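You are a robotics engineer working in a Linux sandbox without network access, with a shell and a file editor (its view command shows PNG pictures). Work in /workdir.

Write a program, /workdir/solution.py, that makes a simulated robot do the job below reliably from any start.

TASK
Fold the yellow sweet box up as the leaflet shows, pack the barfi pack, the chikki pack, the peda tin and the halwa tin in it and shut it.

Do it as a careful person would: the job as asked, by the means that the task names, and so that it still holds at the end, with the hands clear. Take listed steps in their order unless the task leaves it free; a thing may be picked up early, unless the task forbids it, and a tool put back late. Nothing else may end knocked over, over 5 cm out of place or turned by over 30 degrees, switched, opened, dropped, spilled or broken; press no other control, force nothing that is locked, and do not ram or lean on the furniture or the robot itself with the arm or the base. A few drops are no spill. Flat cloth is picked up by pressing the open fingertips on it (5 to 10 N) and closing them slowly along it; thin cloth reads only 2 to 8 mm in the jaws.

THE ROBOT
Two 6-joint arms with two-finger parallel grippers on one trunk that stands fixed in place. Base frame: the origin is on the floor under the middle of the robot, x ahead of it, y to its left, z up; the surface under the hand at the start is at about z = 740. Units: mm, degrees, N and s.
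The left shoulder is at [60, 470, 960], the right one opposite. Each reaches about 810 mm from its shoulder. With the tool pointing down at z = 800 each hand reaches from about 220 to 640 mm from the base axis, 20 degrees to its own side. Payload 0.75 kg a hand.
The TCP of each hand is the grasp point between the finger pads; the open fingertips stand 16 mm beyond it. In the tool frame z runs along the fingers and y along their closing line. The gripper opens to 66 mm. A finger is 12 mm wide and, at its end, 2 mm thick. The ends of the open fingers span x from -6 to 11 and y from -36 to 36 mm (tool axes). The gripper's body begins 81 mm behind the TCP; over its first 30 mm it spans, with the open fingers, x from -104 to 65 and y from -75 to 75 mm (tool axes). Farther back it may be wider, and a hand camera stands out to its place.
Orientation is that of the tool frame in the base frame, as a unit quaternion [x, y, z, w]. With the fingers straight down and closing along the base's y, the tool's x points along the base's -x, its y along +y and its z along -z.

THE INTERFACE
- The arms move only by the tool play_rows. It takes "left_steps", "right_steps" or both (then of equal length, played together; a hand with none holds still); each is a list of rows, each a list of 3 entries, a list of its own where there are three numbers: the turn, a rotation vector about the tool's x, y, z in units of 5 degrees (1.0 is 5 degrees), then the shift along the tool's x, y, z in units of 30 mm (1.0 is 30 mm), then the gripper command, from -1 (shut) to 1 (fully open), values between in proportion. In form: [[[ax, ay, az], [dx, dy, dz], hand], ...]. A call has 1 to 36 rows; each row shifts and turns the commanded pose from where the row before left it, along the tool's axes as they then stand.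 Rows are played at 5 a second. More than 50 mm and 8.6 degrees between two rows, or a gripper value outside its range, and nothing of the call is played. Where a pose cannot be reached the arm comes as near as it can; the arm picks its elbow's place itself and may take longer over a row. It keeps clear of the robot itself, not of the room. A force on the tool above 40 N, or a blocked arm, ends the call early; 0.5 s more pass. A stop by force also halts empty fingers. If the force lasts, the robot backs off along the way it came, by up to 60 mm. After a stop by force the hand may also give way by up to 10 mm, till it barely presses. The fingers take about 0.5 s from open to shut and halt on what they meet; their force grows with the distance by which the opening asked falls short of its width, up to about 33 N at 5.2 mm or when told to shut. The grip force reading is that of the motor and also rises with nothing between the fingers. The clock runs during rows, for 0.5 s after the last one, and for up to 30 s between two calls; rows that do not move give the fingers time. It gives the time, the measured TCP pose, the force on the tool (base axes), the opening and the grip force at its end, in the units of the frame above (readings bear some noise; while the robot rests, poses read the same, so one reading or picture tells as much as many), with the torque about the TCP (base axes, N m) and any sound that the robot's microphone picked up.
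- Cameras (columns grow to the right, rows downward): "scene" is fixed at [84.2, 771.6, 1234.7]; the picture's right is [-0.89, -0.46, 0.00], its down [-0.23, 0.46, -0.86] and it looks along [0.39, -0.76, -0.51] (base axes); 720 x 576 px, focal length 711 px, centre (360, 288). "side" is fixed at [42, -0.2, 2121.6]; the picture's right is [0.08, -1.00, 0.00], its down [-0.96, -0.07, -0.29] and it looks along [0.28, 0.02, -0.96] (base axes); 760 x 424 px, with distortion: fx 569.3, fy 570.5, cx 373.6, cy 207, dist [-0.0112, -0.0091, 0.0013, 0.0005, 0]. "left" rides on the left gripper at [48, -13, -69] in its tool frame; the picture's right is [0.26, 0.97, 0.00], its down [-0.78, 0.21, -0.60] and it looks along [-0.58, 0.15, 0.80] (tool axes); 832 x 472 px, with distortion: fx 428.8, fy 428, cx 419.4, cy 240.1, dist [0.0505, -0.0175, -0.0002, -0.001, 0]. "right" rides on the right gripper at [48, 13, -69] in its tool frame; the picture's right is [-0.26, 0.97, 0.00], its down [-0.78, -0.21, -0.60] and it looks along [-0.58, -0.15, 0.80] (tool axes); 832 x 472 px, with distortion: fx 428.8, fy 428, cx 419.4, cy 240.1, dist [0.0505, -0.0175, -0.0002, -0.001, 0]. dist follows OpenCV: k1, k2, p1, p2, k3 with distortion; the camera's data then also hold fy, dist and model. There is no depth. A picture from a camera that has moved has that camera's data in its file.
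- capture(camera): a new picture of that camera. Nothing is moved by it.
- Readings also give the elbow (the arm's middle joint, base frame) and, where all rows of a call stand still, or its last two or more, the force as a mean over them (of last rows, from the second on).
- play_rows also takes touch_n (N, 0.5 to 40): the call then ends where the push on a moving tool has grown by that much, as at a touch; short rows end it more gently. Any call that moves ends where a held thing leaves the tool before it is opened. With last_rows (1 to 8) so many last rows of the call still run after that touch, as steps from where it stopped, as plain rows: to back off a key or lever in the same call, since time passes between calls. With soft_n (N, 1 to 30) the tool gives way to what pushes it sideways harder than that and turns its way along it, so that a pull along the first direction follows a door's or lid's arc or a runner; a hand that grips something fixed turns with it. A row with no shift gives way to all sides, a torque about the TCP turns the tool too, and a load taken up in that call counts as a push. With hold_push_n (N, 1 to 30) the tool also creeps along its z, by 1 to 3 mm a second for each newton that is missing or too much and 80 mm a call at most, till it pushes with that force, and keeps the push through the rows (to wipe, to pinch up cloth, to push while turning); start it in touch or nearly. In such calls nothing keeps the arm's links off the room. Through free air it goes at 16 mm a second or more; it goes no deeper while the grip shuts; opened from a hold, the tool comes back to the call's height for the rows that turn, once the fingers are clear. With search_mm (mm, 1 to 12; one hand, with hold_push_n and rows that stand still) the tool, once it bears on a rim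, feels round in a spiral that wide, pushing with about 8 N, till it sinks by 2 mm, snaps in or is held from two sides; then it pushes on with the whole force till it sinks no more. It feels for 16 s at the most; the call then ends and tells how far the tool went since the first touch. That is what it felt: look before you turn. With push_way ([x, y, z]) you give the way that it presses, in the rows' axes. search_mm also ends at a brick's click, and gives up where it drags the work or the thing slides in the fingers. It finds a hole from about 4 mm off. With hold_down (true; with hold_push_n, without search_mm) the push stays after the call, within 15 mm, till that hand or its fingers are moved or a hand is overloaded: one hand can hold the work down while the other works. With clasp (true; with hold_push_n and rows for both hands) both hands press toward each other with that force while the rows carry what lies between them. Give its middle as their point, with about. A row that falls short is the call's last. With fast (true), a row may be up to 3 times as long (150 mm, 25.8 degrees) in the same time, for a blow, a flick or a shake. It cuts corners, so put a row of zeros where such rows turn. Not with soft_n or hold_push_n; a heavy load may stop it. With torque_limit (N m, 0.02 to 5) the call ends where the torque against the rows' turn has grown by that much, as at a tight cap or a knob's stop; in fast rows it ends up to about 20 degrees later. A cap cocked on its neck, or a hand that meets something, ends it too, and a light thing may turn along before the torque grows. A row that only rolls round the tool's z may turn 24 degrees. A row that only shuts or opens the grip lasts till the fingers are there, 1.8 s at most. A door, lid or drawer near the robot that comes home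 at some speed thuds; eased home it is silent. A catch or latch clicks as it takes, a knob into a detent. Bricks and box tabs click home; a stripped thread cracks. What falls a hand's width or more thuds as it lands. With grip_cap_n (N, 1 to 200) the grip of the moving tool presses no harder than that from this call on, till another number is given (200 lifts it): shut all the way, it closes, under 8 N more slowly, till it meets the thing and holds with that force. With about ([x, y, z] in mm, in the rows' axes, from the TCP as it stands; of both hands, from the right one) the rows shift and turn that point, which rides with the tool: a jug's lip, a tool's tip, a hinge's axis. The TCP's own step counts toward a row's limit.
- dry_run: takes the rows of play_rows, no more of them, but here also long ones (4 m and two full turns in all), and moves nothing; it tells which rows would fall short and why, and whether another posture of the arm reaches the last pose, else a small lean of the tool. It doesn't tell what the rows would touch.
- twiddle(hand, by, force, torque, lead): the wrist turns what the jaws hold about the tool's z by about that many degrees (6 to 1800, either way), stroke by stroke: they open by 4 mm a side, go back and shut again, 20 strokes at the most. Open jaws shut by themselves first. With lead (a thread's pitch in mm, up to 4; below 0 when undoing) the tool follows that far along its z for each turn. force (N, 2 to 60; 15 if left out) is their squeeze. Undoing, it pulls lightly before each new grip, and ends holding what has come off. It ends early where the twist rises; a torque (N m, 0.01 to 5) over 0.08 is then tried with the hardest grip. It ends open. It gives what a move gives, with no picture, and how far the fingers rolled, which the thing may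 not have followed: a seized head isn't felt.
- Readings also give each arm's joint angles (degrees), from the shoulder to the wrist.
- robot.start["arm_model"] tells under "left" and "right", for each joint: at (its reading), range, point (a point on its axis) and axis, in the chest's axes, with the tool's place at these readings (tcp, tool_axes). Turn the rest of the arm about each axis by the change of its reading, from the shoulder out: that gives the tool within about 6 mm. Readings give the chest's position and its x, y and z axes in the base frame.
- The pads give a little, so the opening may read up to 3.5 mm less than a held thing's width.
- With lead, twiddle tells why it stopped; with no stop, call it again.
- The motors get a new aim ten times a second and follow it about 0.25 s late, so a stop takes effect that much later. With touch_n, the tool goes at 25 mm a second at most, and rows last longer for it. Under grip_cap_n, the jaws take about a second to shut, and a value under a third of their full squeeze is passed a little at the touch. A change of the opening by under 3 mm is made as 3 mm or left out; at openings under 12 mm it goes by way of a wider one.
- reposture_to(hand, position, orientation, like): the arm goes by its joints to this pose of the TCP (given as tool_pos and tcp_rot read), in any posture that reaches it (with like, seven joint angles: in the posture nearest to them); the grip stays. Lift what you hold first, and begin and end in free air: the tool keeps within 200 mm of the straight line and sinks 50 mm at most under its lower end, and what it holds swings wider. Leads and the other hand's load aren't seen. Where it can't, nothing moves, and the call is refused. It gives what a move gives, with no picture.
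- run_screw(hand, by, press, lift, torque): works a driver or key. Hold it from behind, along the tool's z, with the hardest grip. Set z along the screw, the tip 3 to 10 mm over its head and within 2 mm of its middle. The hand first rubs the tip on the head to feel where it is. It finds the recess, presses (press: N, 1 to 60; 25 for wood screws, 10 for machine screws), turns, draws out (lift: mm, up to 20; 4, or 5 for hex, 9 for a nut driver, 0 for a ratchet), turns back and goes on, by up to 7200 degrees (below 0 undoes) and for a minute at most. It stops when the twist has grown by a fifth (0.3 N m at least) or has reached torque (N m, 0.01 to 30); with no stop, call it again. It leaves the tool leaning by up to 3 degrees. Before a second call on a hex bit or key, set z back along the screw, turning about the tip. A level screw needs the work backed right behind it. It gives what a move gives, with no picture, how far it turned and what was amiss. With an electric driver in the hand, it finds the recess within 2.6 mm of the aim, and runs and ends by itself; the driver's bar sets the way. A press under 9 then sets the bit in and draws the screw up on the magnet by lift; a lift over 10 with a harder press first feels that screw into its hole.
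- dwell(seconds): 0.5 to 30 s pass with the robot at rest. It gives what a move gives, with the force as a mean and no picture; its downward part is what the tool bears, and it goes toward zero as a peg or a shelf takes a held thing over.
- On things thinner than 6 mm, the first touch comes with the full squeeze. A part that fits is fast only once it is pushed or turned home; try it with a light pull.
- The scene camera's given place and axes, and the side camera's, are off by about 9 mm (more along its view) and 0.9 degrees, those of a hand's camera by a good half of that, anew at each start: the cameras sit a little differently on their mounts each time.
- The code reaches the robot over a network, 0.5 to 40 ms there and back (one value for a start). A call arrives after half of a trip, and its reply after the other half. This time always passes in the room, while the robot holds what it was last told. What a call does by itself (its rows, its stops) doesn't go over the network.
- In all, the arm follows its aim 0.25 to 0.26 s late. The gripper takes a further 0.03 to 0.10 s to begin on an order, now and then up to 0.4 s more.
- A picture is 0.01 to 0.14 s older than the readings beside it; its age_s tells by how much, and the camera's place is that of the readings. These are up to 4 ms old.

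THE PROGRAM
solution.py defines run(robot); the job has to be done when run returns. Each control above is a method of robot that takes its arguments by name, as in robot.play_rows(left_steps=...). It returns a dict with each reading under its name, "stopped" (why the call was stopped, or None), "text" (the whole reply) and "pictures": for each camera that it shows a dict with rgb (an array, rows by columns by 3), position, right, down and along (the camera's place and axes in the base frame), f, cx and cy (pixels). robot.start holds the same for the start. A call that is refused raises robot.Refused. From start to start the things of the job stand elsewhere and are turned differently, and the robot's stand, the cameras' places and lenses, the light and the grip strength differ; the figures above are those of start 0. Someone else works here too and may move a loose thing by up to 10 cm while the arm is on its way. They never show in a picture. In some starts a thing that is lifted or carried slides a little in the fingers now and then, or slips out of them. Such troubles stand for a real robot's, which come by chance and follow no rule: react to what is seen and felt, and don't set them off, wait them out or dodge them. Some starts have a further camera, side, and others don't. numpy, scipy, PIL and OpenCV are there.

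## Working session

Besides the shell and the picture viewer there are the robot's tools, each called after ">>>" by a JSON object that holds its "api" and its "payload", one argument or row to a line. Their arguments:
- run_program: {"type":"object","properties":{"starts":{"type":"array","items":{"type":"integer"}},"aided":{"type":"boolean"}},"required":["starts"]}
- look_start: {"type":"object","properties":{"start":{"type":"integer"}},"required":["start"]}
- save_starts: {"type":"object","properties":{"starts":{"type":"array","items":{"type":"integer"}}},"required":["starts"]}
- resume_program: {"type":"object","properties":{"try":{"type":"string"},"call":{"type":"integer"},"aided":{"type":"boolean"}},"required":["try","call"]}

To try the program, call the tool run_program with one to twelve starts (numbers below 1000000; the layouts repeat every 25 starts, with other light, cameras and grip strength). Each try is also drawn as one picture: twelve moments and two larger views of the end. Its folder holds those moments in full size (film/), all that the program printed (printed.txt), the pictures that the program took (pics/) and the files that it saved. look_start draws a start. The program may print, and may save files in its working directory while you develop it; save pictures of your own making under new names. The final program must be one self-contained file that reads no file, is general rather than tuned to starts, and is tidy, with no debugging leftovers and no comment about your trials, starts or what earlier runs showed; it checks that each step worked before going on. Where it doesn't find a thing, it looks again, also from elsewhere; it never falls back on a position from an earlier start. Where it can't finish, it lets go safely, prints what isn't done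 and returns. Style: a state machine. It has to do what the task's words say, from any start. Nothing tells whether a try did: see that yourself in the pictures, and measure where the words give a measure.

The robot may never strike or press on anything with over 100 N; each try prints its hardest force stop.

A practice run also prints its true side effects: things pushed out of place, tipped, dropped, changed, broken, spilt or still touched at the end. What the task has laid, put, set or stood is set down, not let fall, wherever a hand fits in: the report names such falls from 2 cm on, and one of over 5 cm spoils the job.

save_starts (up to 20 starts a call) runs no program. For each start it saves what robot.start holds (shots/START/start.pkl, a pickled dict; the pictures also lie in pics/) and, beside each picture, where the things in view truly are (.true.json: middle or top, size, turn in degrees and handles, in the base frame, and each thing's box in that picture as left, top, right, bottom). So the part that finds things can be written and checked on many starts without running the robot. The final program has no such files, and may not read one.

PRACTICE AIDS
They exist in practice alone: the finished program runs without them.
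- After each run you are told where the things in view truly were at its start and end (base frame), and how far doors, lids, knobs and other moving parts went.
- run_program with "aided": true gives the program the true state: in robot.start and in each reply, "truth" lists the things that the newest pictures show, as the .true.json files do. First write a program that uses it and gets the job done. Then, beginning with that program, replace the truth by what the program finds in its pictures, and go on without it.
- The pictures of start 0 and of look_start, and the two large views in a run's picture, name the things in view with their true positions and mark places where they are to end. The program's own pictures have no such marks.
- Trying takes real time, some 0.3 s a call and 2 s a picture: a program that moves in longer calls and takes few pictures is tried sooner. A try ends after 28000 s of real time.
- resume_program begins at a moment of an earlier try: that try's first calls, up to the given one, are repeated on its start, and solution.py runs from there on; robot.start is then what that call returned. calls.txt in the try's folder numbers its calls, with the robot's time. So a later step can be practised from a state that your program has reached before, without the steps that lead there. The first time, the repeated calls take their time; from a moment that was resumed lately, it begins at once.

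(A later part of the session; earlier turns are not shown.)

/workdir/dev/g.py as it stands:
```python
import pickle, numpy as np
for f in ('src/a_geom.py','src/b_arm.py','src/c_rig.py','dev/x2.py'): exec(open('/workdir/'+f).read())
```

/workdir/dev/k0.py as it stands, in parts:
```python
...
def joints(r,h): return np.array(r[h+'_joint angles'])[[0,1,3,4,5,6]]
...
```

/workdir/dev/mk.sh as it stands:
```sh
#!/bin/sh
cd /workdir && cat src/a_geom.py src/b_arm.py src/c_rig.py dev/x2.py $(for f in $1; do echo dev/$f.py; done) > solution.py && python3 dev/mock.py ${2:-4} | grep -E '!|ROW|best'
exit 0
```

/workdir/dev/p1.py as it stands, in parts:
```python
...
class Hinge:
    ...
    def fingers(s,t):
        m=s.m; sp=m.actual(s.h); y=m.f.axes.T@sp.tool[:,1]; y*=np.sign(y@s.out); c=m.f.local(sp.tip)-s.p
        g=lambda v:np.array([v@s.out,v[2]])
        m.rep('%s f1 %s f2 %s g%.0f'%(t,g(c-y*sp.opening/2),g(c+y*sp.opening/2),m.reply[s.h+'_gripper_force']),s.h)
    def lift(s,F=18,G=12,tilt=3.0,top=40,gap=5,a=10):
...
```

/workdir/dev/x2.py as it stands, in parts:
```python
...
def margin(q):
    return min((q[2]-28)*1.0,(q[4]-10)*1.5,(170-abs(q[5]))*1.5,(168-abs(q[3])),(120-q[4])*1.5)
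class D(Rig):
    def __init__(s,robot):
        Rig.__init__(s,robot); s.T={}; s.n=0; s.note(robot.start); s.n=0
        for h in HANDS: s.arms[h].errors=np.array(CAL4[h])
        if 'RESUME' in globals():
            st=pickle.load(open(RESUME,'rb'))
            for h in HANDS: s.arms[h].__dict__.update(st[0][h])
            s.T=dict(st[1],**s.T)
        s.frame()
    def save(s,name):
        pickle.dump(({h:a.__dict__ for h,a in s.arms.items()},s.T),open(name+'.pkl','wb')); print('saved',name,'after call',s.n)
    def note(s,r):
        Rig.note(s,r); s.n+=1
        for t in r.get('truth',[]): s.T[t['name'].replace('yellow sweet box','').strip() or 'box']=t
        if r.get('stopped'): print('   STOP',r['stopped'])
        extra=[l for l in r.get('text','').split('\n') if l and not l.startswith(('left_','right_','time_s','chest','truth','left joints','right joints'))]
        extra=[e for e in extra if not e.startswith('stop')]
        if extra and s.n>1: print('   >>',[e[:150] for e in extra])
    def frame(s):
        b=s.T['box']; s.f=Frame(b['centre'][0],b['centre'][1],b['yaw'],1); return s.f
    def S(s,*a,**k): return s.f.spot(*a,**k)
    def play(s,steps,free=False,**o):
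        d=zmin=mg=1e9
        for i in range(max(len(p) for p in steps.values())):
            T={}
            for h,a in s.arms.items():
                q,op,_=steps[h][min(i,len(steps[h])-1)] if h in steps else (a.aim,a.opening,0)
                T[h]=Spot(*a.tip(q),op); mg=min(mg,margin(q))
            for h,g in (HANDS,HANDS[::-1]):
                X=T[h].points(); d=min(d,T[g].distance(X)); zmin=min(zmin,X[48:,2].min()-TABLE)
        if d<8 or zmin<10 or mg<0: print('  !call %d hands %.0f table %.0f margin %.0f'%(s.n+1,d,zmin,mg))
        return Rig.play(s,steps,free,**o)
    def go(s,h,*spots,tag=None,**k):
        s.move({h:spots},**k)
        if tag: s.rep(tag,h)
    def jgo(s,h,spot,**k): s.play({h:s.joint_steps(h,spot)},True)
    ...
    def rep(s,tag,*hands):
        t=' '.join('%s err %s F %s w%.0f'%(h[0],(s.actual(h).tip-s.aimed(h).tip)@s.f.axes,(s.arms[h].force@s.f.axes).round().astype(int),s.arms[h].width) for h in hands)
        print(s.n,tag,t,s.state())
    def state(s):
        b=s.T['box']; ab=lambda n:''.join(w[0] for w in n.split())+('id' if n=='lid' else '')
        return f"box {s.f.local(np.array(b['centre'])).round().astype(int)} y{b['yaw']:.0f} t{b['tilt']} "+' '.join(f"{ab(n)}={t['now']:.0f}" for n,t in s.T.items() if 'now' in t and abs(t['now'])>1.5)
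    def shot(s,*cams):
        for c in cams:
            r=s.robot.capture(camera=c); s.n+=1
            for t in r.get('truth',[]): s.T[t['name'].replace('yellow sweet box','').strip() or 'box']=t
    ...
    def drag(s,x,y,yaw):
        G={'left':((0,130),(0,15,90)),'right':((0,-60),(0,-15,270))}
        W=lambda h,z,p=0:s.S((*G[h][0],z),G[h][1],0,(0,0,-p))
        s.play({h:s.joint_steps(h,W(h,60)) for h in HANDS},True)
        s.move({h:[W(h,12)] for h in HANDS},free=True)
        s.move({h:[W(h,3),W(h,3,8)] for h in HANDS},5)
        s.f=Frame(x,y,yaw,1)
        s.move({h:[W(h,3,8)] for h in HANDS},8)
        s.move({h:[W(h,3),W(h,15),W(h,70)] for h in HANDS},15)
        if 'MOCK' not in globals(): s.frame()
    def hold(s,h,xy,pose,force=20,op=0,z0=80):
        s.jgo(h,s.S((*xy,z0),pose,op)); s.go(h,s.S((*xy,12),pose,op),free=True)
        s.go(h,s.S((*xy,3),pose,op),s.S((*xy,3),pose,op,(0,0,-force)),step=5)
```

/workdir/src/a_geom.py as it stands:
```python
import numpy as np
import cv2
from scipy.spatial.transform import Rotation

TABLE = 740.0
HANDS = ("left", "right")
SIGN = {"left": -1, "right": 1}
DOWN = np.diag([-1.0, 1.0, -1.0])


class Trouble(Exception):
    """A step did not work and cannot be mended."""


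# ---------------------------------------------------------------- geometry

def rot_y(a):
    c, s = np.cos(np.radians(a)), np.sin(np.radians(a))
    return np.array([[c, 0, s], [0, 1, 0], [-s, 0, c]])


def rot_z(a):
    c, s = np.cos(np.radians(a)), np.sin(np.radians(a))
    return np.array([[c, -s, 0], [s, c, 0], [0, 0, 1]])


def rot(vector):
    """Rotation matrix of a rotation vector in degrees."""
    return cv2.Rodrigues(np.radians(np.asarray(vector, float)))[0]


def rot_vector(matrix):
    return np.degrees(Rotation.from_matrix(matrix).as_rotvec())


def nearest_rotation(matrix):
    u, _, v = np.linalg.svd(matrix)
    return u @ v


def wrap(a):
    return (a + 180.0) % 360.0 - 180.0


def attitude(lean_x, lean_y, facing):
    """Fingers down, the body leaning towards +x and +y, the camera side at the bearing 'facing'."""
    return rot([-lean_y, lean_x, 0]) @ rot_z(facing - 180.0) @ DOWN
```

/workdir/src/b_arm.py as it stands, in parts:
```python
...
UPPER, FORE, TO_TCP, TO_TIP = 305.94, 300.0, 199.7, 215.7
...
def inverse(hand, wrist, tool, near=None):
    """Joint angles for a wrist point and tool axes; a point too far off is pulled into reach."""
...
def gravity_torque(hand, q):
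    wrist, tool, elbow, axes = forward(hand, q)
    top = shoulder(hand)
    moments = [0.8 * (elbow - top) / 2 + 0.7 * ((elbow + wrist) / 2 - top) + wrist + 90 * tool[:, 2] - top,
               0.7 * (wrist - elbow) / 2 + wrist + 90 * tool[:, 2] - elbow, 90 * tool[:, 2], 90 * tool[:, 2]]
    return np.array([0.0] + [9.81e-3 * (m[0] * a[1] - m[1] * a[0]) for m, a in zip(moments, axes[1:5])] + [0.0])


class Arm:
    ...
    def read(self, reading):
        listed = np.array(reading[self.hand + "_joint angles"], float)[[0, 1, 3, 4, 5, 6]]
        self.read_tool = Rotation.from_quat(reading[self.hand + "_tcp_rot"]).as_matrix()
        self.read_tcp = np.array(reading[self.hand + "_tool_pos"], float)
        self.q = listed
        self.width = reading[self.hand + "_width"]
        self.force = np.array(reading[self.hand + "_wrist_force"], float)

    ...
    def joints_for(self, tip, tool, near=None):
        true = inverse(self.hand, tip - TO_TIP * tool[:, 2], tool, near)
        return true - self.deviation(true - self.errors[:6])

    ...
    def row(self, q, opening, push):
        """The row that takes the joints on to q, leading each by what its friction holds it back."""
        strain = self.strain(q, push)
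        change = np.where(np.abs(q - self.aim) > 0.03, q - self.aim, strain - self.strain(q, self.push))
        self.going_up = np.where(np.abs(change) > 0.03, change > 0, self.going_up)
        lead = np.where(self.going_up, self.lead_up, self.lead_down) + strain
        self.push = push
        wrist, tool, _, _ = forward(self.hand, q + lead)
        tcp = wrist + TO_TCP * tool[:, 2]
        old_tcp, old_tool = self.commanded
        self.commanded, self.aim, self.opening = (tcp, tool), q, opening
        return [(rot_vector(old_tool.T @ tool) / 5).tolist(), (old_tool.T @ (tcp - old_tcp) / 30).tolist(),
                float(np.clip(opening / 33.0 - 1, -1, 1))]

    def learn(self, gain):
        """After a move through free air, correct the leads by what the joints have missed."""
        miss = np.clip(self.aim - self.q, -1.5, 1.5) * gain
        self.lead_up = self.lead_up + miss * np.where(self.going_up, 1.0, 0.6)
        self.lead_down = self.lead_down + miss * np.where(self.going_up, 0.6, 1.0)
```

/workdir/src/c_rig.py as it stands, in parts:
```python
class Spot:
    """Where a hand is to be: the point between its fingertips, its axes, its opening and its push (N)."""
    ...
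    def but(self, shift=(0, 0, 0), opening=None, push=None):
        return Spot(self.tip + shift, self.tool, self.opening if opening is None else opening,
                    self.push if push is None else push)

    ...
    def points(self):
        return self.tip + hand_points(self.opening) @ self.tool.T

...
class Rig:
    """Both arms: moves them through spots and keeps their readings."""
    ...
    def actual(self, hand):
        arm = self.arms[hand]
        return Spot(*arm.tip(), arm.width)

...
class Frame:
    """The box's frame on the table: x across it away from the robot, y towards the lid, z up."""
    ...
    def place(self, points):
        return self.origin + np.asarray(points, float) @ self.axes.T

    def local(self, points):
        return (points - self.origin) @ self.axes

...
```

```bash
cd /workdir; python3 - <<'EOF'
import re
s=open('dev/x2.py').read()
s=s.replace("return min((q[2]-28)*1.0,","return min((68-q[1])*2,(q[2]-28)*1.0,")
s=s.replace("        return Rig.play(s,steps,free,**o)\n","""        ok=Rig.play(s,steps,free,**o)
        for h,p in steps.items():
            a=s.arms[h]; t,Rm=a.commanded
            s.log.append(dict(h=h,n=s.n,ok=ok,free=free,q=a.q.copy(),cmd=inverse(h,t-TO_TCP*Rm[:,2],Rm,a.q),path=np.array([x[0] for x in p]),push=a.push.copy(),up=a.going_up.copy(),F=a.force.copy()))
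        pickle.dump(s.log,open('joints.pkl','wb'))
        return ok
    def settle(s,*hands):
        for h in hands:
            a=s.arms[h]; e=a.aim-a.q; a.going_up=np.where(np.abs(e)>0.08,e>0,a.going_up)
        s.play({h:[(s.arms[h].aim,s.arms[h].opening,s.arms[h].push)] for h in hands},True)
""")
s=s.replace("s.T={}; s.n=0; s.note","s.T={}; s.log=[]; s.n=0; s.note")
s=s.replace("b=s.T['box']; s.f=Frame(b['centre'][0],b['centre'][1],b['yaw'],1); return s.f","""if 'MOCK' in globals() and hasattr(s,'f'): return s.f
        b=s.T['box']; s.f=Frame(b['centre'][0],b['centre'][1],b['yaw'],1); return s.f""")
s=s.replace("        if 'MOCK' not in globals(): s.frame()\n","        s.frame()\n")
s=s.replace("W(h,3,8)","W(h,3,7)")
open('dev/x2.py','w').write(s)
EOF
cat > dev/p2.py <<'EOF'
UP=np.array([0,0,1.])
class Hinge:
    def __init__(s,m,hand,point,out,L,along,f):
        s.m,s.h,s.p,s.out,s.L,s.along,s.f=m,hand,np.array(point,float),np.array(out,float),L,along,f
        s.dz=0
    def tool(s,lean):
        m=s.m; axis=m.f.axes@np.cross(UP,s.out)*m.f.lid_side
        return rot(axis*lean)@m.f.tool(*s.along,s.f)
    def dirs(s,a):
        c,n=np.cos(np.radians(a)),np.sin(np.radians(a)); return c*s.out+n*UP,-n*s.out+c*UP
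    def tips(s):
        m=s.m; sp=m.actual(s.h); y=m.f.axes.T@sp.tool[:,1]; y*=np.sign(y@s.out); c=m.f.local(sp.tip)-s.p
        g=lambda v:np.array([v@s.out,v[2]])
        return g(c-y*sp.opening/2),g(c+y*sp.opening/2)
    def fingers(s,t):
        s.m.rep('%s f1 %s f2 %s g%.0f'%(t,*s.tips(),s.m.reply[s.h+'_gripper_force']),s.h)
    def lift(s,F=16,G=10,extra=0.5,top=45,gap=5,step=7.5):
        m,hand=s.m,s.h; w0=66; a=w0-s.L-gap
        def S(phi,w,op,z=3,F=0):
            return Spot(m.f.place(s.p-a*s.out+z*UP+w/2*s.dirs(phi)[0]),s.tool(-phi),op,(0,0,-F))
        m.jgo(hand,S(-7,w0,w0,75)); m.go(hand,S(-7,w0,w0,18),free=True); m.shot('scene')
        m.go(hand,S(-7,w0,w0,8),S(-7,w0,w0,8,F),step=5); z2=s.tips()[1][1]
        m.go(hand,S(-7,w0,w0,14+z2),S(2,w0,w0,12+z2),S(2,w0,w0,3+z2),S(2,w0,w0,3+z2,F),step=5); z1=s.tips()[0][1]
        tilt=np.degrees((z1-z2)/w0)+extra; s.dz=z2; print('z1 %.1f z2 %.1f tilt %.1f'%(z1,z2,tilt))
        m.go(hand,S(-tilt,w0,w0,z1+5),S(-tilt,w0,w0,z1),S(-tilt,w0,w0,z1,F),step=5); s.fingers('press')
        w=a+s.L
        m.go(hand,S(-tilt,w,w-18,z1,F),S(-tilt,w,w-18,z1,F),grip_cap_n=G); s.fingers('grip')
        W=lambda phi:a*np.cos(np.radians(phi))+np.sqrt(s.L**2-(a*np.sin(np.radians(phi)))**2)
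        arm=m.arms[hand]; st=[]; q=arm.aim
        for phi in np.arange(-tilt+step,top+1,step):
            sp=S(phi,W(phi),w-18,z1,F); q=arm.joints_for(sp.tip,sp.tool,q); st.append((q,sp.opening,sp.push))
        m.play({hand:st}); s.fingers('top')
        m.go(hand,S(top,66,66,z1,5),S(top,66,66,z1+8),S(top/2,66,66,z1+20),S(0,66,66,z1+50),grip_cap_n=200); s.fingers('back')
    def A(s,a,r,lean,op=66,N=0,T=0,inner=False,down=0):
        m=s.m; u,n=s.dirs(a); tool=s.tool(lean)
        p=m.f.place(s.p+(1.5+s.dz)*UP+r*u+(1.5 if inner else -1.5)*n)+down*tool[:,2]
        y=tool[:,1]*np.sign(tool[:,1]@m.f.axes@s.out)
        return Spot(p+(1 if inner else -1)*op/2*y,tool,op,m.f.axes@(-N*u+T*n))
    def raise_(s,rest,to,N=6):
        m,h,A,L=s.m,s.h,s.A,s.L; d=L*np.sin(np.radians(rest))-1
        m.jgo(h,A(rest,L+9,8,down=d-60)); m.go(h,A(rest,L+9,8,down=d-6),free=True)
        m.go(h,A(rest,L+8,8,down=d).but(push=(0,0,-3)),step=8); s.fingers('down')
        m.go(h,A(rest,L,8,N=N,down=d),A(rest+10,L,8,N=N,T=2,down=d),A(40,L,8,N=N,T=4,down=d+2),A(55,L,8,N=N/2,T=4,down=d+4),A(70,L-14,5,50,T=5),A(to,L-14,0,40,T=5),step=8); s.fingers(str(to))
EOF
cat > dev/e9.py <<'EOF'
def run(robot):
    m=D(robot)
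    m.drag(385,-70,0)
    m.jgo(L,m.S((0,250,150),(0,0,180)))
    now=lambda n:m.T.get(n,{'now':15})['now']
    far=Hinge(m,R,(81.6,-15,0),(1,0,0),51,(0,0),270)
    far.lift(); m.frame()
    near=Hinge(m,R,(-81.6,-15,0),(-1,0,0),51,(0,0),270)
    near.lift(G=7); m.frame(); m.jgo(R,m.S((0,-150,150),(0,0,180)))
    for H in (Hinge(m,L,(77.1,204,0),(1,0,0),42.5,(0,0),90),Hinge(m,L,(-77.1,204,0),(-1,0,0),42.5,(0,0),90),Hinge(m,L,(0,255.6,0),(0,1,0),42.2,(0,0),180)):
        H.lift(); m.frame()
    m.save('lifted')
    m.hold(L,(10,45),(5,30,270),18); near.along=(0,-10); near.raise_(now('left side'),80)
    A=near.A
    def rest():
        m.go(R,A(45,48,10,50),A(20,62,10,50),step=10); near.fingers('   rest')
    def push(a):
        path=[A(40,46,10,50,T=2)]+[A(b,38,5 if b<120 else 15,40 if b<150 else 20,T=5) for b in list(range(60,a,20))+[a]]
        m.go(R,*path,step=8); near.fingers('at %d'%a)
    def back(a):
        m.go(R,*[A(b,40,5 if b<120 else 15,40 if b<150 else 20) for b in range(a-15,55,-20)],step=10)
    def wait(t): m.note(robot.dwell(seconds=t)) if 'MOCK' not in globals() else 0; print('  waited',t,m.state())
    rest()
    push(105); back(105); rest(); wait(5)
    push(105); wait(15); back(105); rest()
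    push(150); back(150); rest()
    push(180); back(180); rest(); 
    push(180); m.go(R,A(182,38,15,20,T=14)); near.fingers('pressed'); wait(10); m.shot('scene'); back(180); rest(); wait(10)
    m.save('side1')
EOF
dev/mk.sh "p2 e9"
```

```text
  !call 10 hands 131 table 74 margin -0
  !call 11 hands 137 table 49 margin -5
  !call 14 hands 156 table -13 margin 31
  !call 15 hands 131 table -16 margin 15
  !call 23 hands 141 table 6 margin 17
  !call 24 hands 120 table 4 margin 15
  !call 33 hands 213 table -3 margin 30
  !call 34 hands 196 table -9 margin 31
  !call 43 hands 190 table 9 margin 22
  !call 52 hands 164 table 8 margin 14
  !call 70 hands 7 table 38 margin 20
  !call 73 hands 7 table 38 margin 20
  !call 74 hands 6 table 38 margin 19
```

```bash
cd /workdir; python3 - <<'EOF'
s=open('dev/x2.py').read()
s=s.replace("        for h,p in steps.items():\n            a=s.arms[h]; t,Rm","        for h,p in steps.items():\n            if 'MOCK' in globals(): s.arms[h].q=s.arms[h].aim.copy()\n            a=s.arms[h]; t,Rm")
s=s.replace("ok=Rig.play(s,steps,free,**o)","ok=Rig.play(s,steps,free and 'MOCK' not in globals(),**o)")
open('dev/x2.py','w').write(s)
EOF
sed -i 's/m.hold(L,(10,45),(5,30,270),18); near.along=(0,-10)/m.hold(L,(10,45),(5,30,270),18); near.along=(0,-15)/' dev/e9.py; dev/mk.sh "p2 e9"
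```

```text
  !call 10 hands 131 table 74 margin -0
```

>>> {"api": "run_program", "payload": {
  "starts": [4],
  "aided": true
}}

```text
start 4: the program crashed; ended at 34 s after 14 calls; force stops 0; side effects: none; picture: runs/023_start4/film.png
truly, at the start (base frame, mm): yellow sweet box middle [381.0, -28.0, 741.0], turned 13.0 degrees; barfi pack middle [377.0, -422.0, 751.0], turned -134.0 degrees; yellow sweet box inside top [381.0, -26.0, 743.0], turned 13.0 degrees; chikki pack middle [495.0, -452.0, 750.0], turned -146.0 degrees; peda tin middle [536.0, 279.0, 751.0], turned -115.0 degrees; halwa tin middle [580.0, 379.0, 751.0], turned -88.0 degrees; yellow sweet box lid middle [338.0, 157.0, 741.0], turned to -0.0 degrees (shut 90.0, open 0.0); yellow sweet box back wall middle [359.0, 67.0, 741.0], turned to -0.0 degrees (shut 90.0, open 0.0); yellow sweet box left lid wing middle [243.0, 137.0, 741.0], turned to 0.0 degrees (shut 90.0, open 0.0); yellow sweet box left front ear middle [300.0, -147.0, 741.0], turned to -0.0 degrees (shut 90.0, open 0.0); yellow sweet box left back ear middle [255.0, 42.0, 741.0], turned to 0.0 degrees (shut 90.0, open 0.0); yellow sweet box lid flap middle [318.0, 242.0, 741.0], turned to 0.0 degrees (shut 90.0, open 0.0); yellow sweet box front wall middle [404.0, -122.0, 741.0], turned to -0.0 degrees (shut 90.0, open 0.0); yellow sweet box right lid wing middle [431.0, 182.0, 741.0], turned to 0.0 degrees (shut 90.0, open 0.0); yellow sweet box wall top middle [410.0, -150.0, 741.0], turned to -0.0 degrees (shut 90.0, open 0.0); yellow sweet box inner wall middle [417.0, -178.0, 741.0], turned to -0.0 degrees (shut 90.0, open 0.0)
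truly, at the end (base frame, mm): yellow sweet box middle [393.0, -68.0, 742.0], turned 4.0 degrees; barfi pack middle [377.0, -422.0, 751.0], turned -134.0 degrees; yellow sweet box inside top [393.0, -67.0, 743.0], turned 4.0 degrees; chikki pack middle [495.0, -452.0, 750.0], turned -146.0 degrees; peda tin middle [536.0, 279.0, 751.0], turned -115.0 degrees; halwa tin middle [580.0, 379.0, 751.0], turned -88.0 degrees; yellow sweet box right side middle [500.0, -61.0, 742.0], turned to 0.0 degrees (shut 90.0, open 0.0); yellow sweet box right front ear middle [506.0, -158.0, 742.0], turned to 0.1 degrees (shut 90.0, open 0.0); yellow sweet box front wall middle [400.0, -165.0, 742.0], turned to 0.0 degrees (shut 90.0, open 0.0); yellow sweet box right back ear middle [493.0, 36.0, 742.0], turned to 0.0 degrees (shut 90.0, open 0.0); yellow sweet box wall top middle [402.0, -194.0, 742.0], turned to 0.0 degrees (shut 90.0, open 0.0); yellow sweet box back wall middle [386.0, 29.0, 742.0], turned to -0.1 degrees (shut 90.0, open 0.0); yellow sweet box inner wall middle [404.0, -223.0, 742.0], turned to 0.0 degrees (shut 90.0, open 0.0); yellow sweet box lid flap middle [374.0, 208.0, 742.0], turned to 0.8 degrees (shut 90.0, open 0.0); yellow sweet box lid middle [380.0, 121.0, 742.0], turned to 0.1 degrees (shut 90.0, open 0.0); yellow sweet box left side middle [286.0, -76.0, 742.0], turned to 0.1 degrees (shut 90.0, open 0.0)
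truly, parts that move: yellow sweet box lid turns from 90 (shut) to 0 (open) degrees: -0 at the start, -0 to 0.1 on the way, 0.1 at the end; yellow sweet box back wall turns from 90 (shut) to 0 (open) degrees: -0 at the start, -0.1 to -0 on the way, -0.1 at the end; yellow sweet box left lid wing turns from 90 (shut) to 0 (open) degrees: 0 at the start, 0 to 1.1 on the way, 1.1 at the end; yellow sweet box left front ear turns from 90 (shut) to 0 (open) degrees: -0 at the start, -0 to 0.1 on the way, 0.1 at the end; yellow sweet box left back ear turns from 90 (shut) to 0 (open) degrees: 0 at the start, 0 to 0 on the way, 0 at the end; yellow sweet box lid flap turns from 90 (shut) to 0 (open) degrees: 0 at the start, 0 to 0.8 on the way, 0.8 at the end; yellow sweet box front wall turns from 90 (shut) to 0 (open) degrees: -0 at the start, -0 to -0 on the way, 0 at the end; yellow sweet box right lid wing turns from 90 (shut) to 0 (open) degrees: 0 at the start, 0 to 0.4 on the way, 0.4 at the end
  !call 7 hands 105 table 125 margin -11
  !call 8 hands 113 table 84 margin -14
   >> ['right hand out of reach, approached as far as the arm can: row 1 (row 1: joint 2 at its end (1 is at the shoulder); short by 9.0 mm and 0.0 degrees)']
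  !call 10 hands 131 table 74 margin -15
  !call 11 hands 114 table 78 margin -15
z1 17.9 z2 11.1 tilt 6.4
  !call 12 hands 121 table 85 margin -14
12 press f1 [-24.8  21.7] f2 [40.2 11.7] g0 r err [-12.4 -12.7   2.5] F [2 1 2] w66 box [0 0 2] y4 t0 
  !call 13 hands 127 table 85 margin -13
13 grip f1 [-16.5  14.3] f2 [25.7  7.4] g0 r err [-14.6 -15.4  -3.6] F [-7 -6  0] w43 box [0 0 2] y4 t0 
Traceback (most recent call last):
  File "solution.py", line 465, in run
    far.lift(); m.frame()
    ~~~~~~~~^^
  File "solution.py", line 447, in lift
    m.play({hand:st}); s.fingers('top')
    ~~~~~~^^^^^^^^^^^
  File "solution.py", line 361, in play
    ok=Rig.play(s,steps,free and 'MOCK' not in globals(),**o)
  File "solution.py", line 278, in play
    self.note(self.robot.play_rows(**rows, **options))
              ~~~~~~~~~~~~~~~~~~~~^^^^^^^^^^^^^^^^^^^
Refused: row 1 steps farther than a row can; nothing moved
```

```bash
cd /workdir; cut -c1-170 $(ls -d runs/* | tail -1)/printed.txt | head -60
```

```text
  !call 7 hands 105 table 125 margin -11
  !call 8 hands 113 table 84 margin -14
   >> ['right hand out of reach, approached as far as the arm can: row 1 (row 1: joint 2 at its end (1 is at the shoulder); short by 9.0 mm and 0.0 degrees)']
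  !call 10 hands 131 table 74 margin -15
  !call 11 hands 114 table 78 margin -15
z1 17.9 z2 11.1 tilt 6.4
  !call 12 hands 121 table 85 margin -14
12 press f1 [-24.8  21.7] f2 [40.2 11.7] g0 r err [-12.4 -12.7   2.5] F [2 1 2] w66 box [0 0 2] y4 t0 
  !call 13 hands 127 table 85 margin -13
13 grip f1 [-16.5  14.3] f2 [25.7  7.4] g0 r err [-14.6 -15.4  -3.6] F [-7 -6  0] w43 box [0 0 2] y4 t0 
Traceback (most recent call last):
  File "solution.py", line 465, in run
    far.lift(); m.frame()
    ~~~~~~~~^^
  File "solution.py", line 447, in lift
    m.play({hand:st}); s.fingers('top')
    ~~~~~~^^^^^^^^^^^
  File "solution.py", line 361, in play
    ok=Rig.play(s,steps,free and 'MOCK' not in globals(),**o)
  File "solution.py", line 278, in play
    self.note(self.robot.play_rows(**rows, **options))
              ~~~~~~~~~~~~~~~~~~~~^^^^^^^^^^^^^^^^^^^
Refused: row 1 steps farther than a row can; nothing moved
```

```bash
cd /workdir; cat > /tmp/t.py <<'EOF'
exec(open('/workdir/dev/g.py').read()); exec(open('/workdir/dev/p2.py').read())
class M: pass
m=M()
for bx,by in ((372,-90),(372,-40),(372,0),(400,-40),(350,-40)):
  m.f=Frame(bx,by,0,1); print(bx,by)
  for name,h,p,out,Lh,fs,ax in (('far',R,(81.6,-45,0),(1,0,0),51,(90,270),1),('near',R,(-81.6,-45,0),(-1,0,0),51,(90,270),1),('farwing',L,(77.1,215,0),(1,0,0),42.5,(90,270),1),('nearwing',L,(-77.1,204,0),(-1,0,0),42.5,(90,270),1),('flap',L,(0,255.6,0),(0,1,0),42,(0,180),0)):
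    res=[]
    for f in fs:
      for al in range(-30,31,5):
        H=Hinge(m,h,p,out,Lh,(0,al) if ax else (al,0),f); mg=99; zc=99
        for phi in (-7,0,15,30,45):
            s=Spot(m.f.place(H.p-10*H.out+3*UP+33*H.dirs(phi)[0]),H.tool(-phi),60)
            q=inverse(h,s.tip-TO_TIP*s.tool[:,2],s.tool); mg=min(mg,margin(q)); zc=min(zc,s.points()[48:,2].min()-TABLE)
        res.append((round(min(mg,zc-5)),f,al))
    print('  ',name,sorted(res,reverse=True)[:5])
EOF
python3 /tmp/t.py
```

```text
372 -90
   far [(24, 270, 0), (23, 270, -5), (18, 270, 5), (12, 270, -10), (11, 270, 10)]
   near [(33, 270, 0), (31, 270, 5), (28, 270, 10), (26, 270, -5), (24, 270, 15)]
   farwing [(25, 90, 5), (23, 90, 0), (17, 90, -5), (14, 90, 10), (9, 90, -10)]
   nearwing [(31, 90, 0), (30, 90, 5), (27, 90, -5), (22, 90, -10), (20, 270, 10)]
   flap [(26, 180, -5), (26, 0, -5), (22, 180, 0), (22, 0, 0), (21, 180, -10)]
372 -40
   far [(20, 270, -10), (14, 270, -5), (10, 270, -15), (6, 270, 0), (5, 90, -15)]
   near [(30, 270, -5), (25, 270, 0), (24, 270, -10), (23, 90, -10), (20, 270, 5)]
   farwing [(31, 90, -5), (27, 90, 0), (26, 90, -10), (20, 90, -15), (16, 90, 5)]
   nearwing [(32, 90, 0), (31, 90, -5), (29, 90, -10), (26, 90, -15), (22, 270, 5)]
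   flap [(33, 180, 0), (31, 180, 5), (28, 180, 10), (24, 180, -5), (24, 0, -5)]
372 0
   far [(12, 270, -15), (9, 90, -15), (6, 270, -20), (6, 90, -20), (4, 270, -10)]
   near [(24, 270, -10), (21, 270, -15), (21, 90, -15), (19, 270, -5), (19, 90, -10)]
   farwing [(31, 90, -5), (29, 90, -10), (26, 90, -15), (22, 90, -20), (20, 90, 0)]
   nearwing [(31, 90, -5), (29, 90, -10), (26, 90, -15), (25, 90, 0), (22, 90, -20)]
   flap [(32, 180, 0), (31, 180, 5), (29, 180, 10), (26, 180, 15), (22, 180, 20)]
400 -40
   far [(12, 270, -15), (12, 90, -15), (7, 270, -10), (7, 90, -10), (2, 270, -20)]
   near [(27, 270, -10), (27, 90, -10), (22, 270, -5), (22, 90, -5), (17, 270, 0)]
   farwing [(26, 90, 0), (21, 90, -5), (17, 90, 5), (15, 90, -10), (7, 90, -15)]
   nearwing [(33, 90, 0), (31, 90, -5), (27, 90, -10), (24, 270, 5), (24, 270, 0)]
   flap [(30, 180, 0), (29, 180, -5), (26, 180, 5), (26, 0, -5), (21, 180, 10)]
350 -40
   far [(23, 270, -5), (20, 270, -10), (16, 270, 0), (9, 270, -15), (8, 270, 5)]
   near [(32, 270, -5), (31, 270, 0), (25, 270, 5), (23, 270, -10), (20, 270, 10)]
   farwing [(31, 90, -5), (29, 90, -10), (26, 90, 0), (26, 90, -15), (21, 90, -20)]
   nearwing [(31, 90, -5), (30, 90, 0), (29, 90, -10), (26, 90, -15), (22, 90, -20)]
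   flap [(31, 180, 5), (31, 180, 0), (29, 180, 10), (26, 180, 15), (24, 0, 0)]
```

```bash
cd /workdir; python3 - <<'EOF'
s=open('src/b_arm.py').read()
old=s[s.index("        tcp = wrist + TO_TCP * tool[:, 2]\n        old_tcp"):s.index("    def learn")]
new='''        old_tcp, old_tool = self.commanded
        shift, turn = old_tool.T @ (wrist + TO_TCP * tool[:, 2] - old_tcp), rot_vector(old_tool.T @ tool)
        part = 1 / max(1.0, np.linalg.norm(shift) / 49, np.linalg.norm(turn) / 8.5)
        self.commanded = (old_tcp + old_tool @ shift * part, old_tool @ rot(turn * part))
        self.aim, self.opening = q, opening
        return [(turn * part / 5).tolist(), (shift * part / 30).tolist(), float(np.clip(opening / 33.0 - 1, -1, 1))]

'''
open('src/b_arm.py','w').write(s.replace(old,new))
s=open('dev/p2.py').read()
s=s.replace("        m.jgo(hand,S(-7,w0,w0,75))","""        res=[]; ax=abs(s.out[0])>0.5
        for f in ((90,270) if ax else (0,180)):
            for al in range(-25,26,5):
                s.along,s.f=((0,al) if ax else (al,0)),f; sps=[S(p,w0,w0) for p in (-7,15,30,top)]
                res.append((min([margin(m.arms[hand].joints_for(x.tip,x.tool)) for x in sps]+[sps[-1].points()[48:,2].min()-TABLE-5,20])-0.1*abs(al),s.along,f))
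        _,s.along,s.f=max(res); print('lift',max(res))
        m.jgo(hand,S(-7,w0,w0,75))""").replace("step=7.5","step=7")
open('dev/p2.py','w').write(s)
s=open('dev/e9.py').read()
s=s.replace("m.drag(385,-70,0)","m.drag(368,-75,-2)").replace(",-15,0)",",-45,0)").replace("near.along=(0,-15)","near.along=(0,-10); near.p[1]=-25")
open('dev/e9.py','w').write(s)
EOF
dev/mk.sh "p2 e9"
```

```text
(no output)
```

>>> {"api": "run_program", "payload": {
  "starts": [4],
  "aided": true
}}

```text
start 4: the program ran to its end; ended at 220 s after 81 calls; force stops 2, the hardest at 48 N; side effects: sweet box left side is still touched; picture: runs/024_start4/film.png
truly, at the start (base frame, mm): yellow sweet box middle [381.0, -28.0, 741.0], turned 13.0 degrees; barfi pack middle [377.0, -422.0, 751.0], turned -134.0 degrees; yellow sweet box inside top [381.0, -26.0, 743.0], turned 13.0 degrees; chikki pack middle [495.0, -452.0, 750.0], turned -146.0 degrees; peda tin middle [536.0, 279.0, 751.0], turned -115.0 degrees; halwa tin middle [580.0, 379.0, 751.0], turned -88.0 degrees; yellow sweet box lid middle [338.0, 157.0, 741.0], turned to -0.0 degrees (shut 90.0, open 0.0); yellow sweet box back wall middle [359.0, 67.0, 741.0], turned to -0.0 degrees (shut 90.0, open 0.0); yellow sweet box left lid wing middle [243.0, 137.0, 741.0], turned to 0.0 degrees (shut 90.0, open 0.0); yellow sweet box left front ear middle [300.0, -147.0, 741.0], turned to -0.0 degrees (shut 90.0, open 0.0); yellow sweet box left back ear middle [255.0, 42.0, 741.0], turned to 0.0 degrees (shut 90.0, open 0.0); yellow sweet box lid flap middle [318.0, 242.0, 741.0], turned to 0.0 degrees (shut 90.0, open 0.0); yellow sweet box front wall middle [404.0, -122.0, 741.0], turned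 to -0.0 degrees (shut 90.0, open 0.0); yellow sweet box right lid wing middle [431.0, 182.0, 741.0], turned to 0.0 degrees (shut 90.0, open 0.0); yellow sweet box wall top middle [410.0, -150.0, 741.0], turned to -0.0 degrees (shut 90.0, open 0.0); yellow sweet box inner wall middle [417.0, -178.0, 741.0], turned to -0.0 degrees (shut 90.0, open 0.0)
truly, at the end (base frame, mm): yellow sweet box middle [376.0, -72.0, 742.0], turned 3.0 degrees; barfi pack middle [377.0, -422.0, 751.0], turned -134.0 degrees; yellow sweet box inside top [376.0, -70.0, 743.0], turned 3.0 degrees; chikki pack middle [495.0, -452.0, 750.0], turned -146.0 degrees; peda tin middle [536.0, 279.0, 751.0], turned -115.0 degrees; halwa tin middle [580.0, 379.0, 751.0], turned -88.0 degrees; yellow sweet box left side middle [280.0, -77.0, 763.0], turned to 56.5 degrees (shut 90.0, open 0.0); yellow sweet box back wall middle [371.0, 25.0, 742.0], turned to -0.1 degrees (shut 90.0, open 0.0); yellow sweet box left front ear middle [283.0, -174.0, 761.0], turned to -6.3 degrees (shut 90.0, open 0.0); yellow sweet box right back ear middle [478.0, 30.0, 744.0], turned to 0.1 degrees (shut 90.0, open 0.0); yellow sweet box right side middle [483.0, -67.0, 743.0], turned to 4.3 degrees (shut 90.0, open 0.0); yellow sweet box left back ear middle [273.0, 20.0, 761.0], turned to -6.7 degrees (shut 90.0, open 0.0); yellow sweet box lid middle [367.0, 117.0, 742.0], turned to 0.1 degrees (shut 90.0, open 0.0); yellow sweet box front wall middle [381.0, -169.0, 742.0], turned to 0.2 degrees (shut 90.0, open 0.0); yellow sweet box wall top middle [382.0, -198.0, 742.0], turned to 0.1 degrees (shut 90.0, open 0.0); yellow sweet box right lid wing middle [462.0, 125.0, 746.0], turned to 14.4 degrees (shut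 90.0, open 0.0)
truly, parts that move: yellow sweet box lid turns from 90 (shut) to 0 (open) degrees: -0 at the start, -0.4 to 0.1 on the way, 0.1 at the end; yellow sweet box back wall turns from 90 (shut) to 0 (open) degrees: -0 at the start, -0.4 to 0.3 on the way, -0.1 at the end; yellow sweet box left lid wing turns from 90 (shut) to 0 (open) degrees: 0 at the start, 0 to 68.7 on the way, 33.2 at the end; yellow sweet box left front ear turns from 90 (shut) to 0 (open) degrees: -0 at the start, -40.1 to 0.8 on the way, -6.3 at the end; yellow sweet box left back ear turns from 90 (shut) to 0 (open) degrees: 0 at the start, -40.1 to 0.1 on the way, -6.7 at the end; yellow sweet box lid flap turns from 90 (shut) to 0 (open) degrees: 0 at the start, 0 to 62 on the way, 27.4 at the end; yellow sweet box front wall turns from 90 (shut) to 0 (open) degrees: -0 at the start, -0 to 1.1 on the way, 0.2 at the end; yellow sweet box right lid wing turns from 90 (shut) to 0 (open) degrees: 0 at the start, 0 to 14.4 on the way, 14.4 at the end
7 rlw=14 ls=21 rs=4
59 80 f1 [-33.5  33.7] f2 [ 7.3 33. ] g2 r err [1.  2.3 2.5] F [-8 -6  2] w41 box [-1  1  1] y1 t0 llw=33 lf=27 rlw=14 ls=82 rs=4
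60    rest f1 [ 8.  24.5] f2 [57.6 15.7] g0 r err [1.4 0.  1.3] F [1 1 3] w50 box [-1  1  1] y1 t0 llw=33 lf=27 rlw=14 ls=39 rs=4
61 at 105 f1 [-45.1  36.7] f2 [-5.  32.9] g2 r err [-3.3  3.3  1.3] F [-8 -4  4] w40 box [-1  1  1] y1 t0 llw=33 lf=27 rlw=14 ls=101 rs=4
63    rest f1 [ 7.7 23.8] f2 [56.8 15. ] g0 r err [ 1.9 -0.6  0.6] F [0 1 4] w50 box [-1  1  1] y1 t0 llw=33 lf=27 rlw=14 ls=50 rs=4
  waited 5 box [-1  1  1] y1 t0 llw=33 lf=27 rlw=14 ls=50 rs=4
65 at 105 f1 [-47.6  36.5] f2 [-7.  32.6] g2 r err [-1.   1.7  1. ] F [-7 -5  4] w41 box [-1  1  1] y1 t0 llw=33 lf=27 rlw=14 ls=104 rs=4
  waited 15 box [0 2 1] y1 t0 llw=33 lf=27 rlw=14 ls=107 rs=4
68    rest f1 [ 8.2 24. ] f2 [57.8 15.1] g0 r err [1.1 0.  0.8] F [1 0 4] w50 box [0 2 1] y1 t0 llw=33 lf=27 rlw=14 ls=63 rs=4
69 at 150 f1 [-50.7  26.2] f2 [-31.2  20.8] g1 r err [-0.9  2.7  6. ] F [-4 -3 18] w20 box [1 2 1] y2 t0 llw=33 lfe=-23 lbe=-23 lf=27 rlw=14 ls=146 rs=4
71    rest f1 [ 7.  24.4] f2 [56.6 15.5] g0 r err [ 2.3 -1.3  1.2] F [2 1 2] w50 box [1 2 1] y2 t0 llw=33 lfe=-8 lbe=-8 lf=27 rlw=14 ls=65 rs=4
   STOP stopped in row 20 (right hand): the force on the tool passed its limit at 48 N (the readings are from after the stop); the commanded pose is now the measured one
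72 at 180 f1 [-54.3  24.8] f2 [-34.7  19.5] g0 r err [0. 0. 0.] F [-2 -2  5] w20 box [3 3 1] y2 t0 llw=33 lfe=-40 lbe=-40 lf=27 rlw=14 ls=149 rs=4
74    rest f1 [ 4.5 25.2] f2 [54.2 15.9] g0 r err [ 4.8 -0.6  1.7] F [2 1 5] w51 box [0 3 2] y1 t0 llw=33 lfe=-18 lbe=-19 lf=27 rlw=14 ls=76 rs=4
75 at 180 f1 [-56.4   4.3] f2 [-36.   -1.1] g2 r err [-1.5 -4.4  2.9] F [-12 -16  28] w21 box [38 10  2] y9 t0 llw=33 lfe=-18 lbe=-19 lf=27 rlw=14 ls=80 rs=4
   STOP stopped in row 3 (right hand): the force on the tool passed its limit at 46 N (the readings are from after the stop); the commanded pose is now the measured one
76 pressed f1 [-54.6   4.6] f2 [-35.4  -0.6] g0 r err [0. 0. 0.] F [ 0 -1  5] w20 box [38 10  2] y9 t0 llw=33 lfe=-18 lbe=-19 lf=27 rlw=14 ls=80 rs=4
  waited 10 box [38 10  1] y9 t0 llw=33 lfe=-18 lbe=-19 lf=27 rlw=14 ls=80 rs=4
80    rest f1 [ 6.9 24.8] f2 [56.5 15.7] g0 r err [2.4 0.5 1.5] F [2 1 4] w50 box [6 1 2] y3 t0 llw=33 lfe=-6 lbe=-7 lf=27 rlw=14 ls=57 rs=4
  waited 10 box [5 1 2] y3 t0 llw=33 lfe=-6 lbe=-7 lf=27 rlw=14 ls=56 rs=4
saved side1 after call 81
```

```bash
cd /workdir; cut -c1-170 $(ls -d runs/* | tail -1)/printed.txt | head -34
```

```text
lift (np.float64(15.487357888143862), (0, -5), 270)
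z1 -0.8 z2 -3.3 tilt 2.7
12 press f1 [-10.2  -0.8] f2 [54.7 -3.5] g0 r err [-0.7  2.2  0.2] F [-5 -3 22] w65 box [0 0 1] y4 t0 
13 grip f1 [-9.   0.1] f2 [50.2 -2.2] g9 r err [0.1 0.9 1.1] F [ 3  3 12] w59 box [0 0 1] y3 t0 
14 top f1 [-9.6  2. ] f2 [24.2 28.6] g0 r err [-5.3  1.5 -2.4] F [4 5 8] w43 box [-1 -2  1] y2 t0 rs=2
15 back f1 [-10.8  49. ] f2 [55.2 48.9] g0 r err [-0.9  0.1 -0.3] F [-11  -7   0] w66 box [-2 -2  2] y2 t0 rs=2
lift (20.0, (0, 0), 270)
z1 0.0 z2 -6.9 tilt 6.5
21 press f1 [-10.2   0. ] f2 [55.4 -7.4] g0 r err [ 0.1 -2.2  0. ] F [ 1  0 20] w66 box [ 0 -2  1] y2 t0 rs=2
22 grip f1 [-10.  -0.] f2 [52.  -7.2] g7 r err [-0.7 -2.3 -0.2] F [-4 -4 21] w62 box [-1 -2  1] y2 t0 rs=2
23 top f1 [-9.8  0.5] f2 [31.4 37.5] g6 r err [ 0.6 -5.1 -0.6] F [ -9 -10  27] w55 box [ 0 -2  1] y2 t0 ls=52 rs=2
24 back f1 [-10.1  50.5] f2 [55.9 50.5] g0 r err [ 0.1 -1.2  0.5] F [ 5  6 -3] w66 box [ 0 -1  1] y2 t0 ls=22 rs=2
lift (20.0, (0, 0), 90)
z1 1.3 z2 -1.9 tilt 3.3
31 press f1 [-16.2   1.4] f2 [49.5 -1.9] g0 l err [ 2.2 -2.3  0.3] F [ 2  0 22] w66 box [-1  0  2] y2 t0 ls=22 rs=2
32 grip f1 [-15.1   1. ] f2 [42.9 -2.1] g8 l err [ 2.  -0.8 -0.1] F [ 8 -6 10] w58 box [0 1 2] y2 t0 ls=22 rs=2
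33 top f1 [-17.1   2.7] f2 [11.8 31.2] g0 l err [-2.7  2.  -3.4] F [ 0 -1 21] w41 box [1 3 2] y3 t0 rlw=14 ls=22 rs=2
34 back f1 [-18.1  52.3] f2 [47.4 52.5] g0 l err [ 0.1 -0.   1.1] F [-8  8  1] w66 box [-9  4  2] y1 t0 rlw=14 ls=22 rs=2
lift (20.0, (0, 0), 90)
z1 2.7 z2 -5.4 tilt 7.5
40 press f1 [-18.2   2.8] f2 [47.2 -5.9] g2 l err [-0.2  0.7  0.1] F [ 2 -2 19] w66 box [1 1 2] y1 t0 rlw=14 ls=22 rs=2
41 grip f1 [-18.8   2.6] f2 [42.1 -5.3] g9 l err [ 0.1  1.1 -0.1] F [-2  3 22] w61 box [0 1 2] y1 t0 rlw=14 ls=22 rs=2
42 top f1 [-14.    4.7] f2 [21.6 36.1] g8 l err [-1.9  0.6 -0.4] F [-8  7 24] w48 box [1 1 2] y1 t0 llw=69 rlw=14 ls=22 rs=2
43 back f1 [-17.3  52.7] f2 [48.7 52.8] g0 l err [-1.2 -0.3  0.1] F [ 4 -8 -4] w66 box [2 0 2] y1 t0 llw=33 rlw=14 ls=22 rs=2
lift (20.0, (0, 0), 180)
z1 2.8 z2 -0.3 tilt 3.2
49 press f1 [-18.8   3.7] f2 [46.6 -0.1] g0 l err [-0.9 -0.2  0.9] F [-1  2 22] w66 box [-1  1  2] y2 t0 llw=33 rlw=14 ls=22 rs=2
50 grip f1 [-11.4   2.2] f2 [45.6 -0.4] g7 l err [-0.1  5.4 -0.1] F [-5  7 26] w57 box [0 3 2] y2 t0 llw=33 rlw=14 ls=22 rs=2
51 top f1 [-11.5   3.3] f2 [22.1 38.2] g11 l err [ 0.2  5.6 -1.1] F [-8 13 26] w48 box [0 3 2] y2 t0 llw=33 lf=62 rlw=14 ls=22 rs=2
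52 back f1 [-19.3  54. ] f2 [46.7 54.1] g0 l err [ 0.4 -0.6  1.3] F [ 6 -6 -3] w66 box [-4 -3  1] y1 t0 llw=33 lf=27 rlw=14 ls=22 rs=2
saved lifted after call 52
58 down f1 [-10.3   3.8] f2 [55.1 -5. ] g0 r err [-1.9 -4.1 -2.8] F [-3 -5  4] w66 box [-1  1  1] y1 t0 llw=33 lf=27 rlw=14 ls=21 rs=4
59 80 f1 [-33.5  33.7] f2 [ 7.3 33. ] g2 r err [1.  2.3 2.5] F [-8 -6  2] w41 box [-1  1  1] y1 t0 llw=33 lf=27 rlw=14 ls=82 rs=4
60    rest f1 [ 8.  24.5] f2 [57.6 15.7] g0 r err [1.4 0.  1.3] F [1 1 3] w50 box [-1  1  1] y1 t0 llw=33 lf=27 rlw=14 ls=39 rs=4
```

```bash
cd /workdir; cat > /tmp/t.py <<'EOF'
exec(open('/workdir/dev/g.py').read())
np.set_printoptions(precision=2,suppress=True,linewidth=200)
log=pickle.load(open('runs/024_start4/joints.pkl','rb'))
rows=[]
for e in log:
    if not e['ok'] or np.abs(e['push']).max()>0 or len(e['path'])<3: continue
    P=e['path']; d=P[-1]-P[-3]; d1=P[-1]-P[-2]
    rows.append((e['h'],e['n'],e['cmd']-e['q'],np.where((np.abs(d)>0.3)&(d*d1>0)&(np.abs(d1)>0.1),np.sign(d),0),gravity_torque(e['h'],e['q']),e['q']-P[-1],d1))
for h in HANDS:
  for j in range(6):
    for sg in (1,-1):
        v=[(r[2][j],r[4][j],r[6][j]) for r in rows if r[0]==h and r[3][j]==sg]
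        if v:
            v=np.array(v); print(h,j,sg,len(v),'lead %.2f sd %.2f'%(v[:,0].mean(),v[:,0].std()), (np.array(sorted([(round(t,1),l,s) for l,t,s in v])).T[:,::max(1,len(v)//9)].round(2).tolist()) if j in(1,2) else '')
EOF
python3 /tmp/t.py
```

```text
left 0 1 3 lead -0.01 sd 0.09 
left 0 -1 5 lead -0.10 sd 0.12 
left 1 1 9 lead 0.32 sd 0.15 [[6.7, 6.8, 7.2, 7.4, 8.9, 9.0, 9.1, 9.1, 9.2], [0.24, 0.56, 0.31, 0.56, 0.45, 0.27, 0.14, 0.16, 0.22], [2.69, 2.65, 0.58, 2.13, 2.11, 0.98, 1.65, 1.97, 1.85]]
left 1 -1 6 lead -1.17 sd 0.10 [[6.4, 6.5, 6.7, 6.8, 6.9, 8.1], [-1.19, -1.14, -1.15, -1.24, -0.98, -1.32], [-1.11, -0.28, -1.84, -0.89, -2.19, -1.4]]
left 2 1 8 lead 0.63 sd 0.08 [[2.6, 2.7, 3.0, 3.0, 3.1, 3.3, 3.5, 3.6], [0.6, 0.55, 0.55, 0.69, 0.74, 0.62, 0.52, 0.73], [0.23, 0.23, 2.29, 2.97, 1.86, 1.02, 0.28, 0.52]]
left 2 -1 4 lead -0.19 sd 0.10 [[3.6, 3.6, 3.7, 3.8], [-0.35, -0.15, -0.19, -0.06], [-4.96, -0.47, -1.99, -1.82]]
left 3 1 9 lead -0.06 sd 0.32 
left 3 -1 5 lead -0.17 sd 0.28 
left 4 1 4 lead 0.02 sd 0.12 
left 4 -1 10 lead -0.40 sd 0.21 
left 5 1 7 lead 0.22 sd 0.30 
left 5 -1 8 lead -0.08 sd 0.36 
right 0 1 14 lead 0.34 sd 0.16 
right 0 -1 4 lead -0.01 sd 0.15 
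right 1 1 14 lead 0.33 sd 0.17 [[6.1, 6.3, 6.4, 6.4, 6.4, 6.4, 6.4, 6.6, 6.7, 8.0, 8.2, 9.3, 9.6, 9.7], [0.35, 0.55, 0.35, 0.45, 0.45, 0.45, 0.45, 0.39, 0.31, 0.52, 0.03, 0.08, 0.1, 0.16], [0.26, 0.22, 0.22, 0.22, 0.22, 0.22, 0.22, 3.11, 2.64, 0.85, 1.88, 2.84, 1.26, 1.74]]
right 1 -1 9 lead -1.06 sd 0.17 [[6.4, 6.5, 6.7, 6.7, 6.7, 6.8, 6.8, 6.8, 6.9], [-1.31, -1.02, -1.03, -0.9, -0.73, -1.19, -1.09, -1.01, -1.24], [-0.82, -1.11, -0.21, -1.94, -0.21, -0.31, -0.31, -0.41, -1.67]]
right 2 1 17 lead 0.51 sd 0.16 [[2.7, 2.7, 2.7, 2.7, 2.7, 2.7, 2.7, 3.0, 3.0, 3.0, 3.0, 3.0, 3.0, 3.0, 3.2, 3.5, 3.8], [0.27, 0.27, 0.47, 0.57, 0.57, 0.57, 0.62, 0.25, 0.42, 0.45, 0.52, 0.56, 0.57, 0.76, 0.77, 0.38, 0.73], [0.9, 0.9, 0.9, 0.9, 0.9, 0.9, 0.23, 1.16, 0.97, 2.5, 0.97, 1.0, 1.01, 1.0, 1.88, 0.31, 0.33]]
right 2 -1 5 lead -0.04 sd 0.16 [[2.6, 3.3, 3.6, 3.8, 3.9], [-0.33, 0.09, -0.1, 0.08, 0.07], [-0.85, -0.46, -0.43, -6.37, -2.4]]
right 3 1 3 lead 0.20 sd 0.08 
right 3 -1 18 lead 0.20 sd 0.44 
right 4 1 4 lead -0.16 sd 0.15 
right 4 -1 19 lead -0.29 sd 0.23 
right 5 1 17 lead 0.03 sd 0.50 
right 5 -1 5 lead -0.29 sd 0.12 
```

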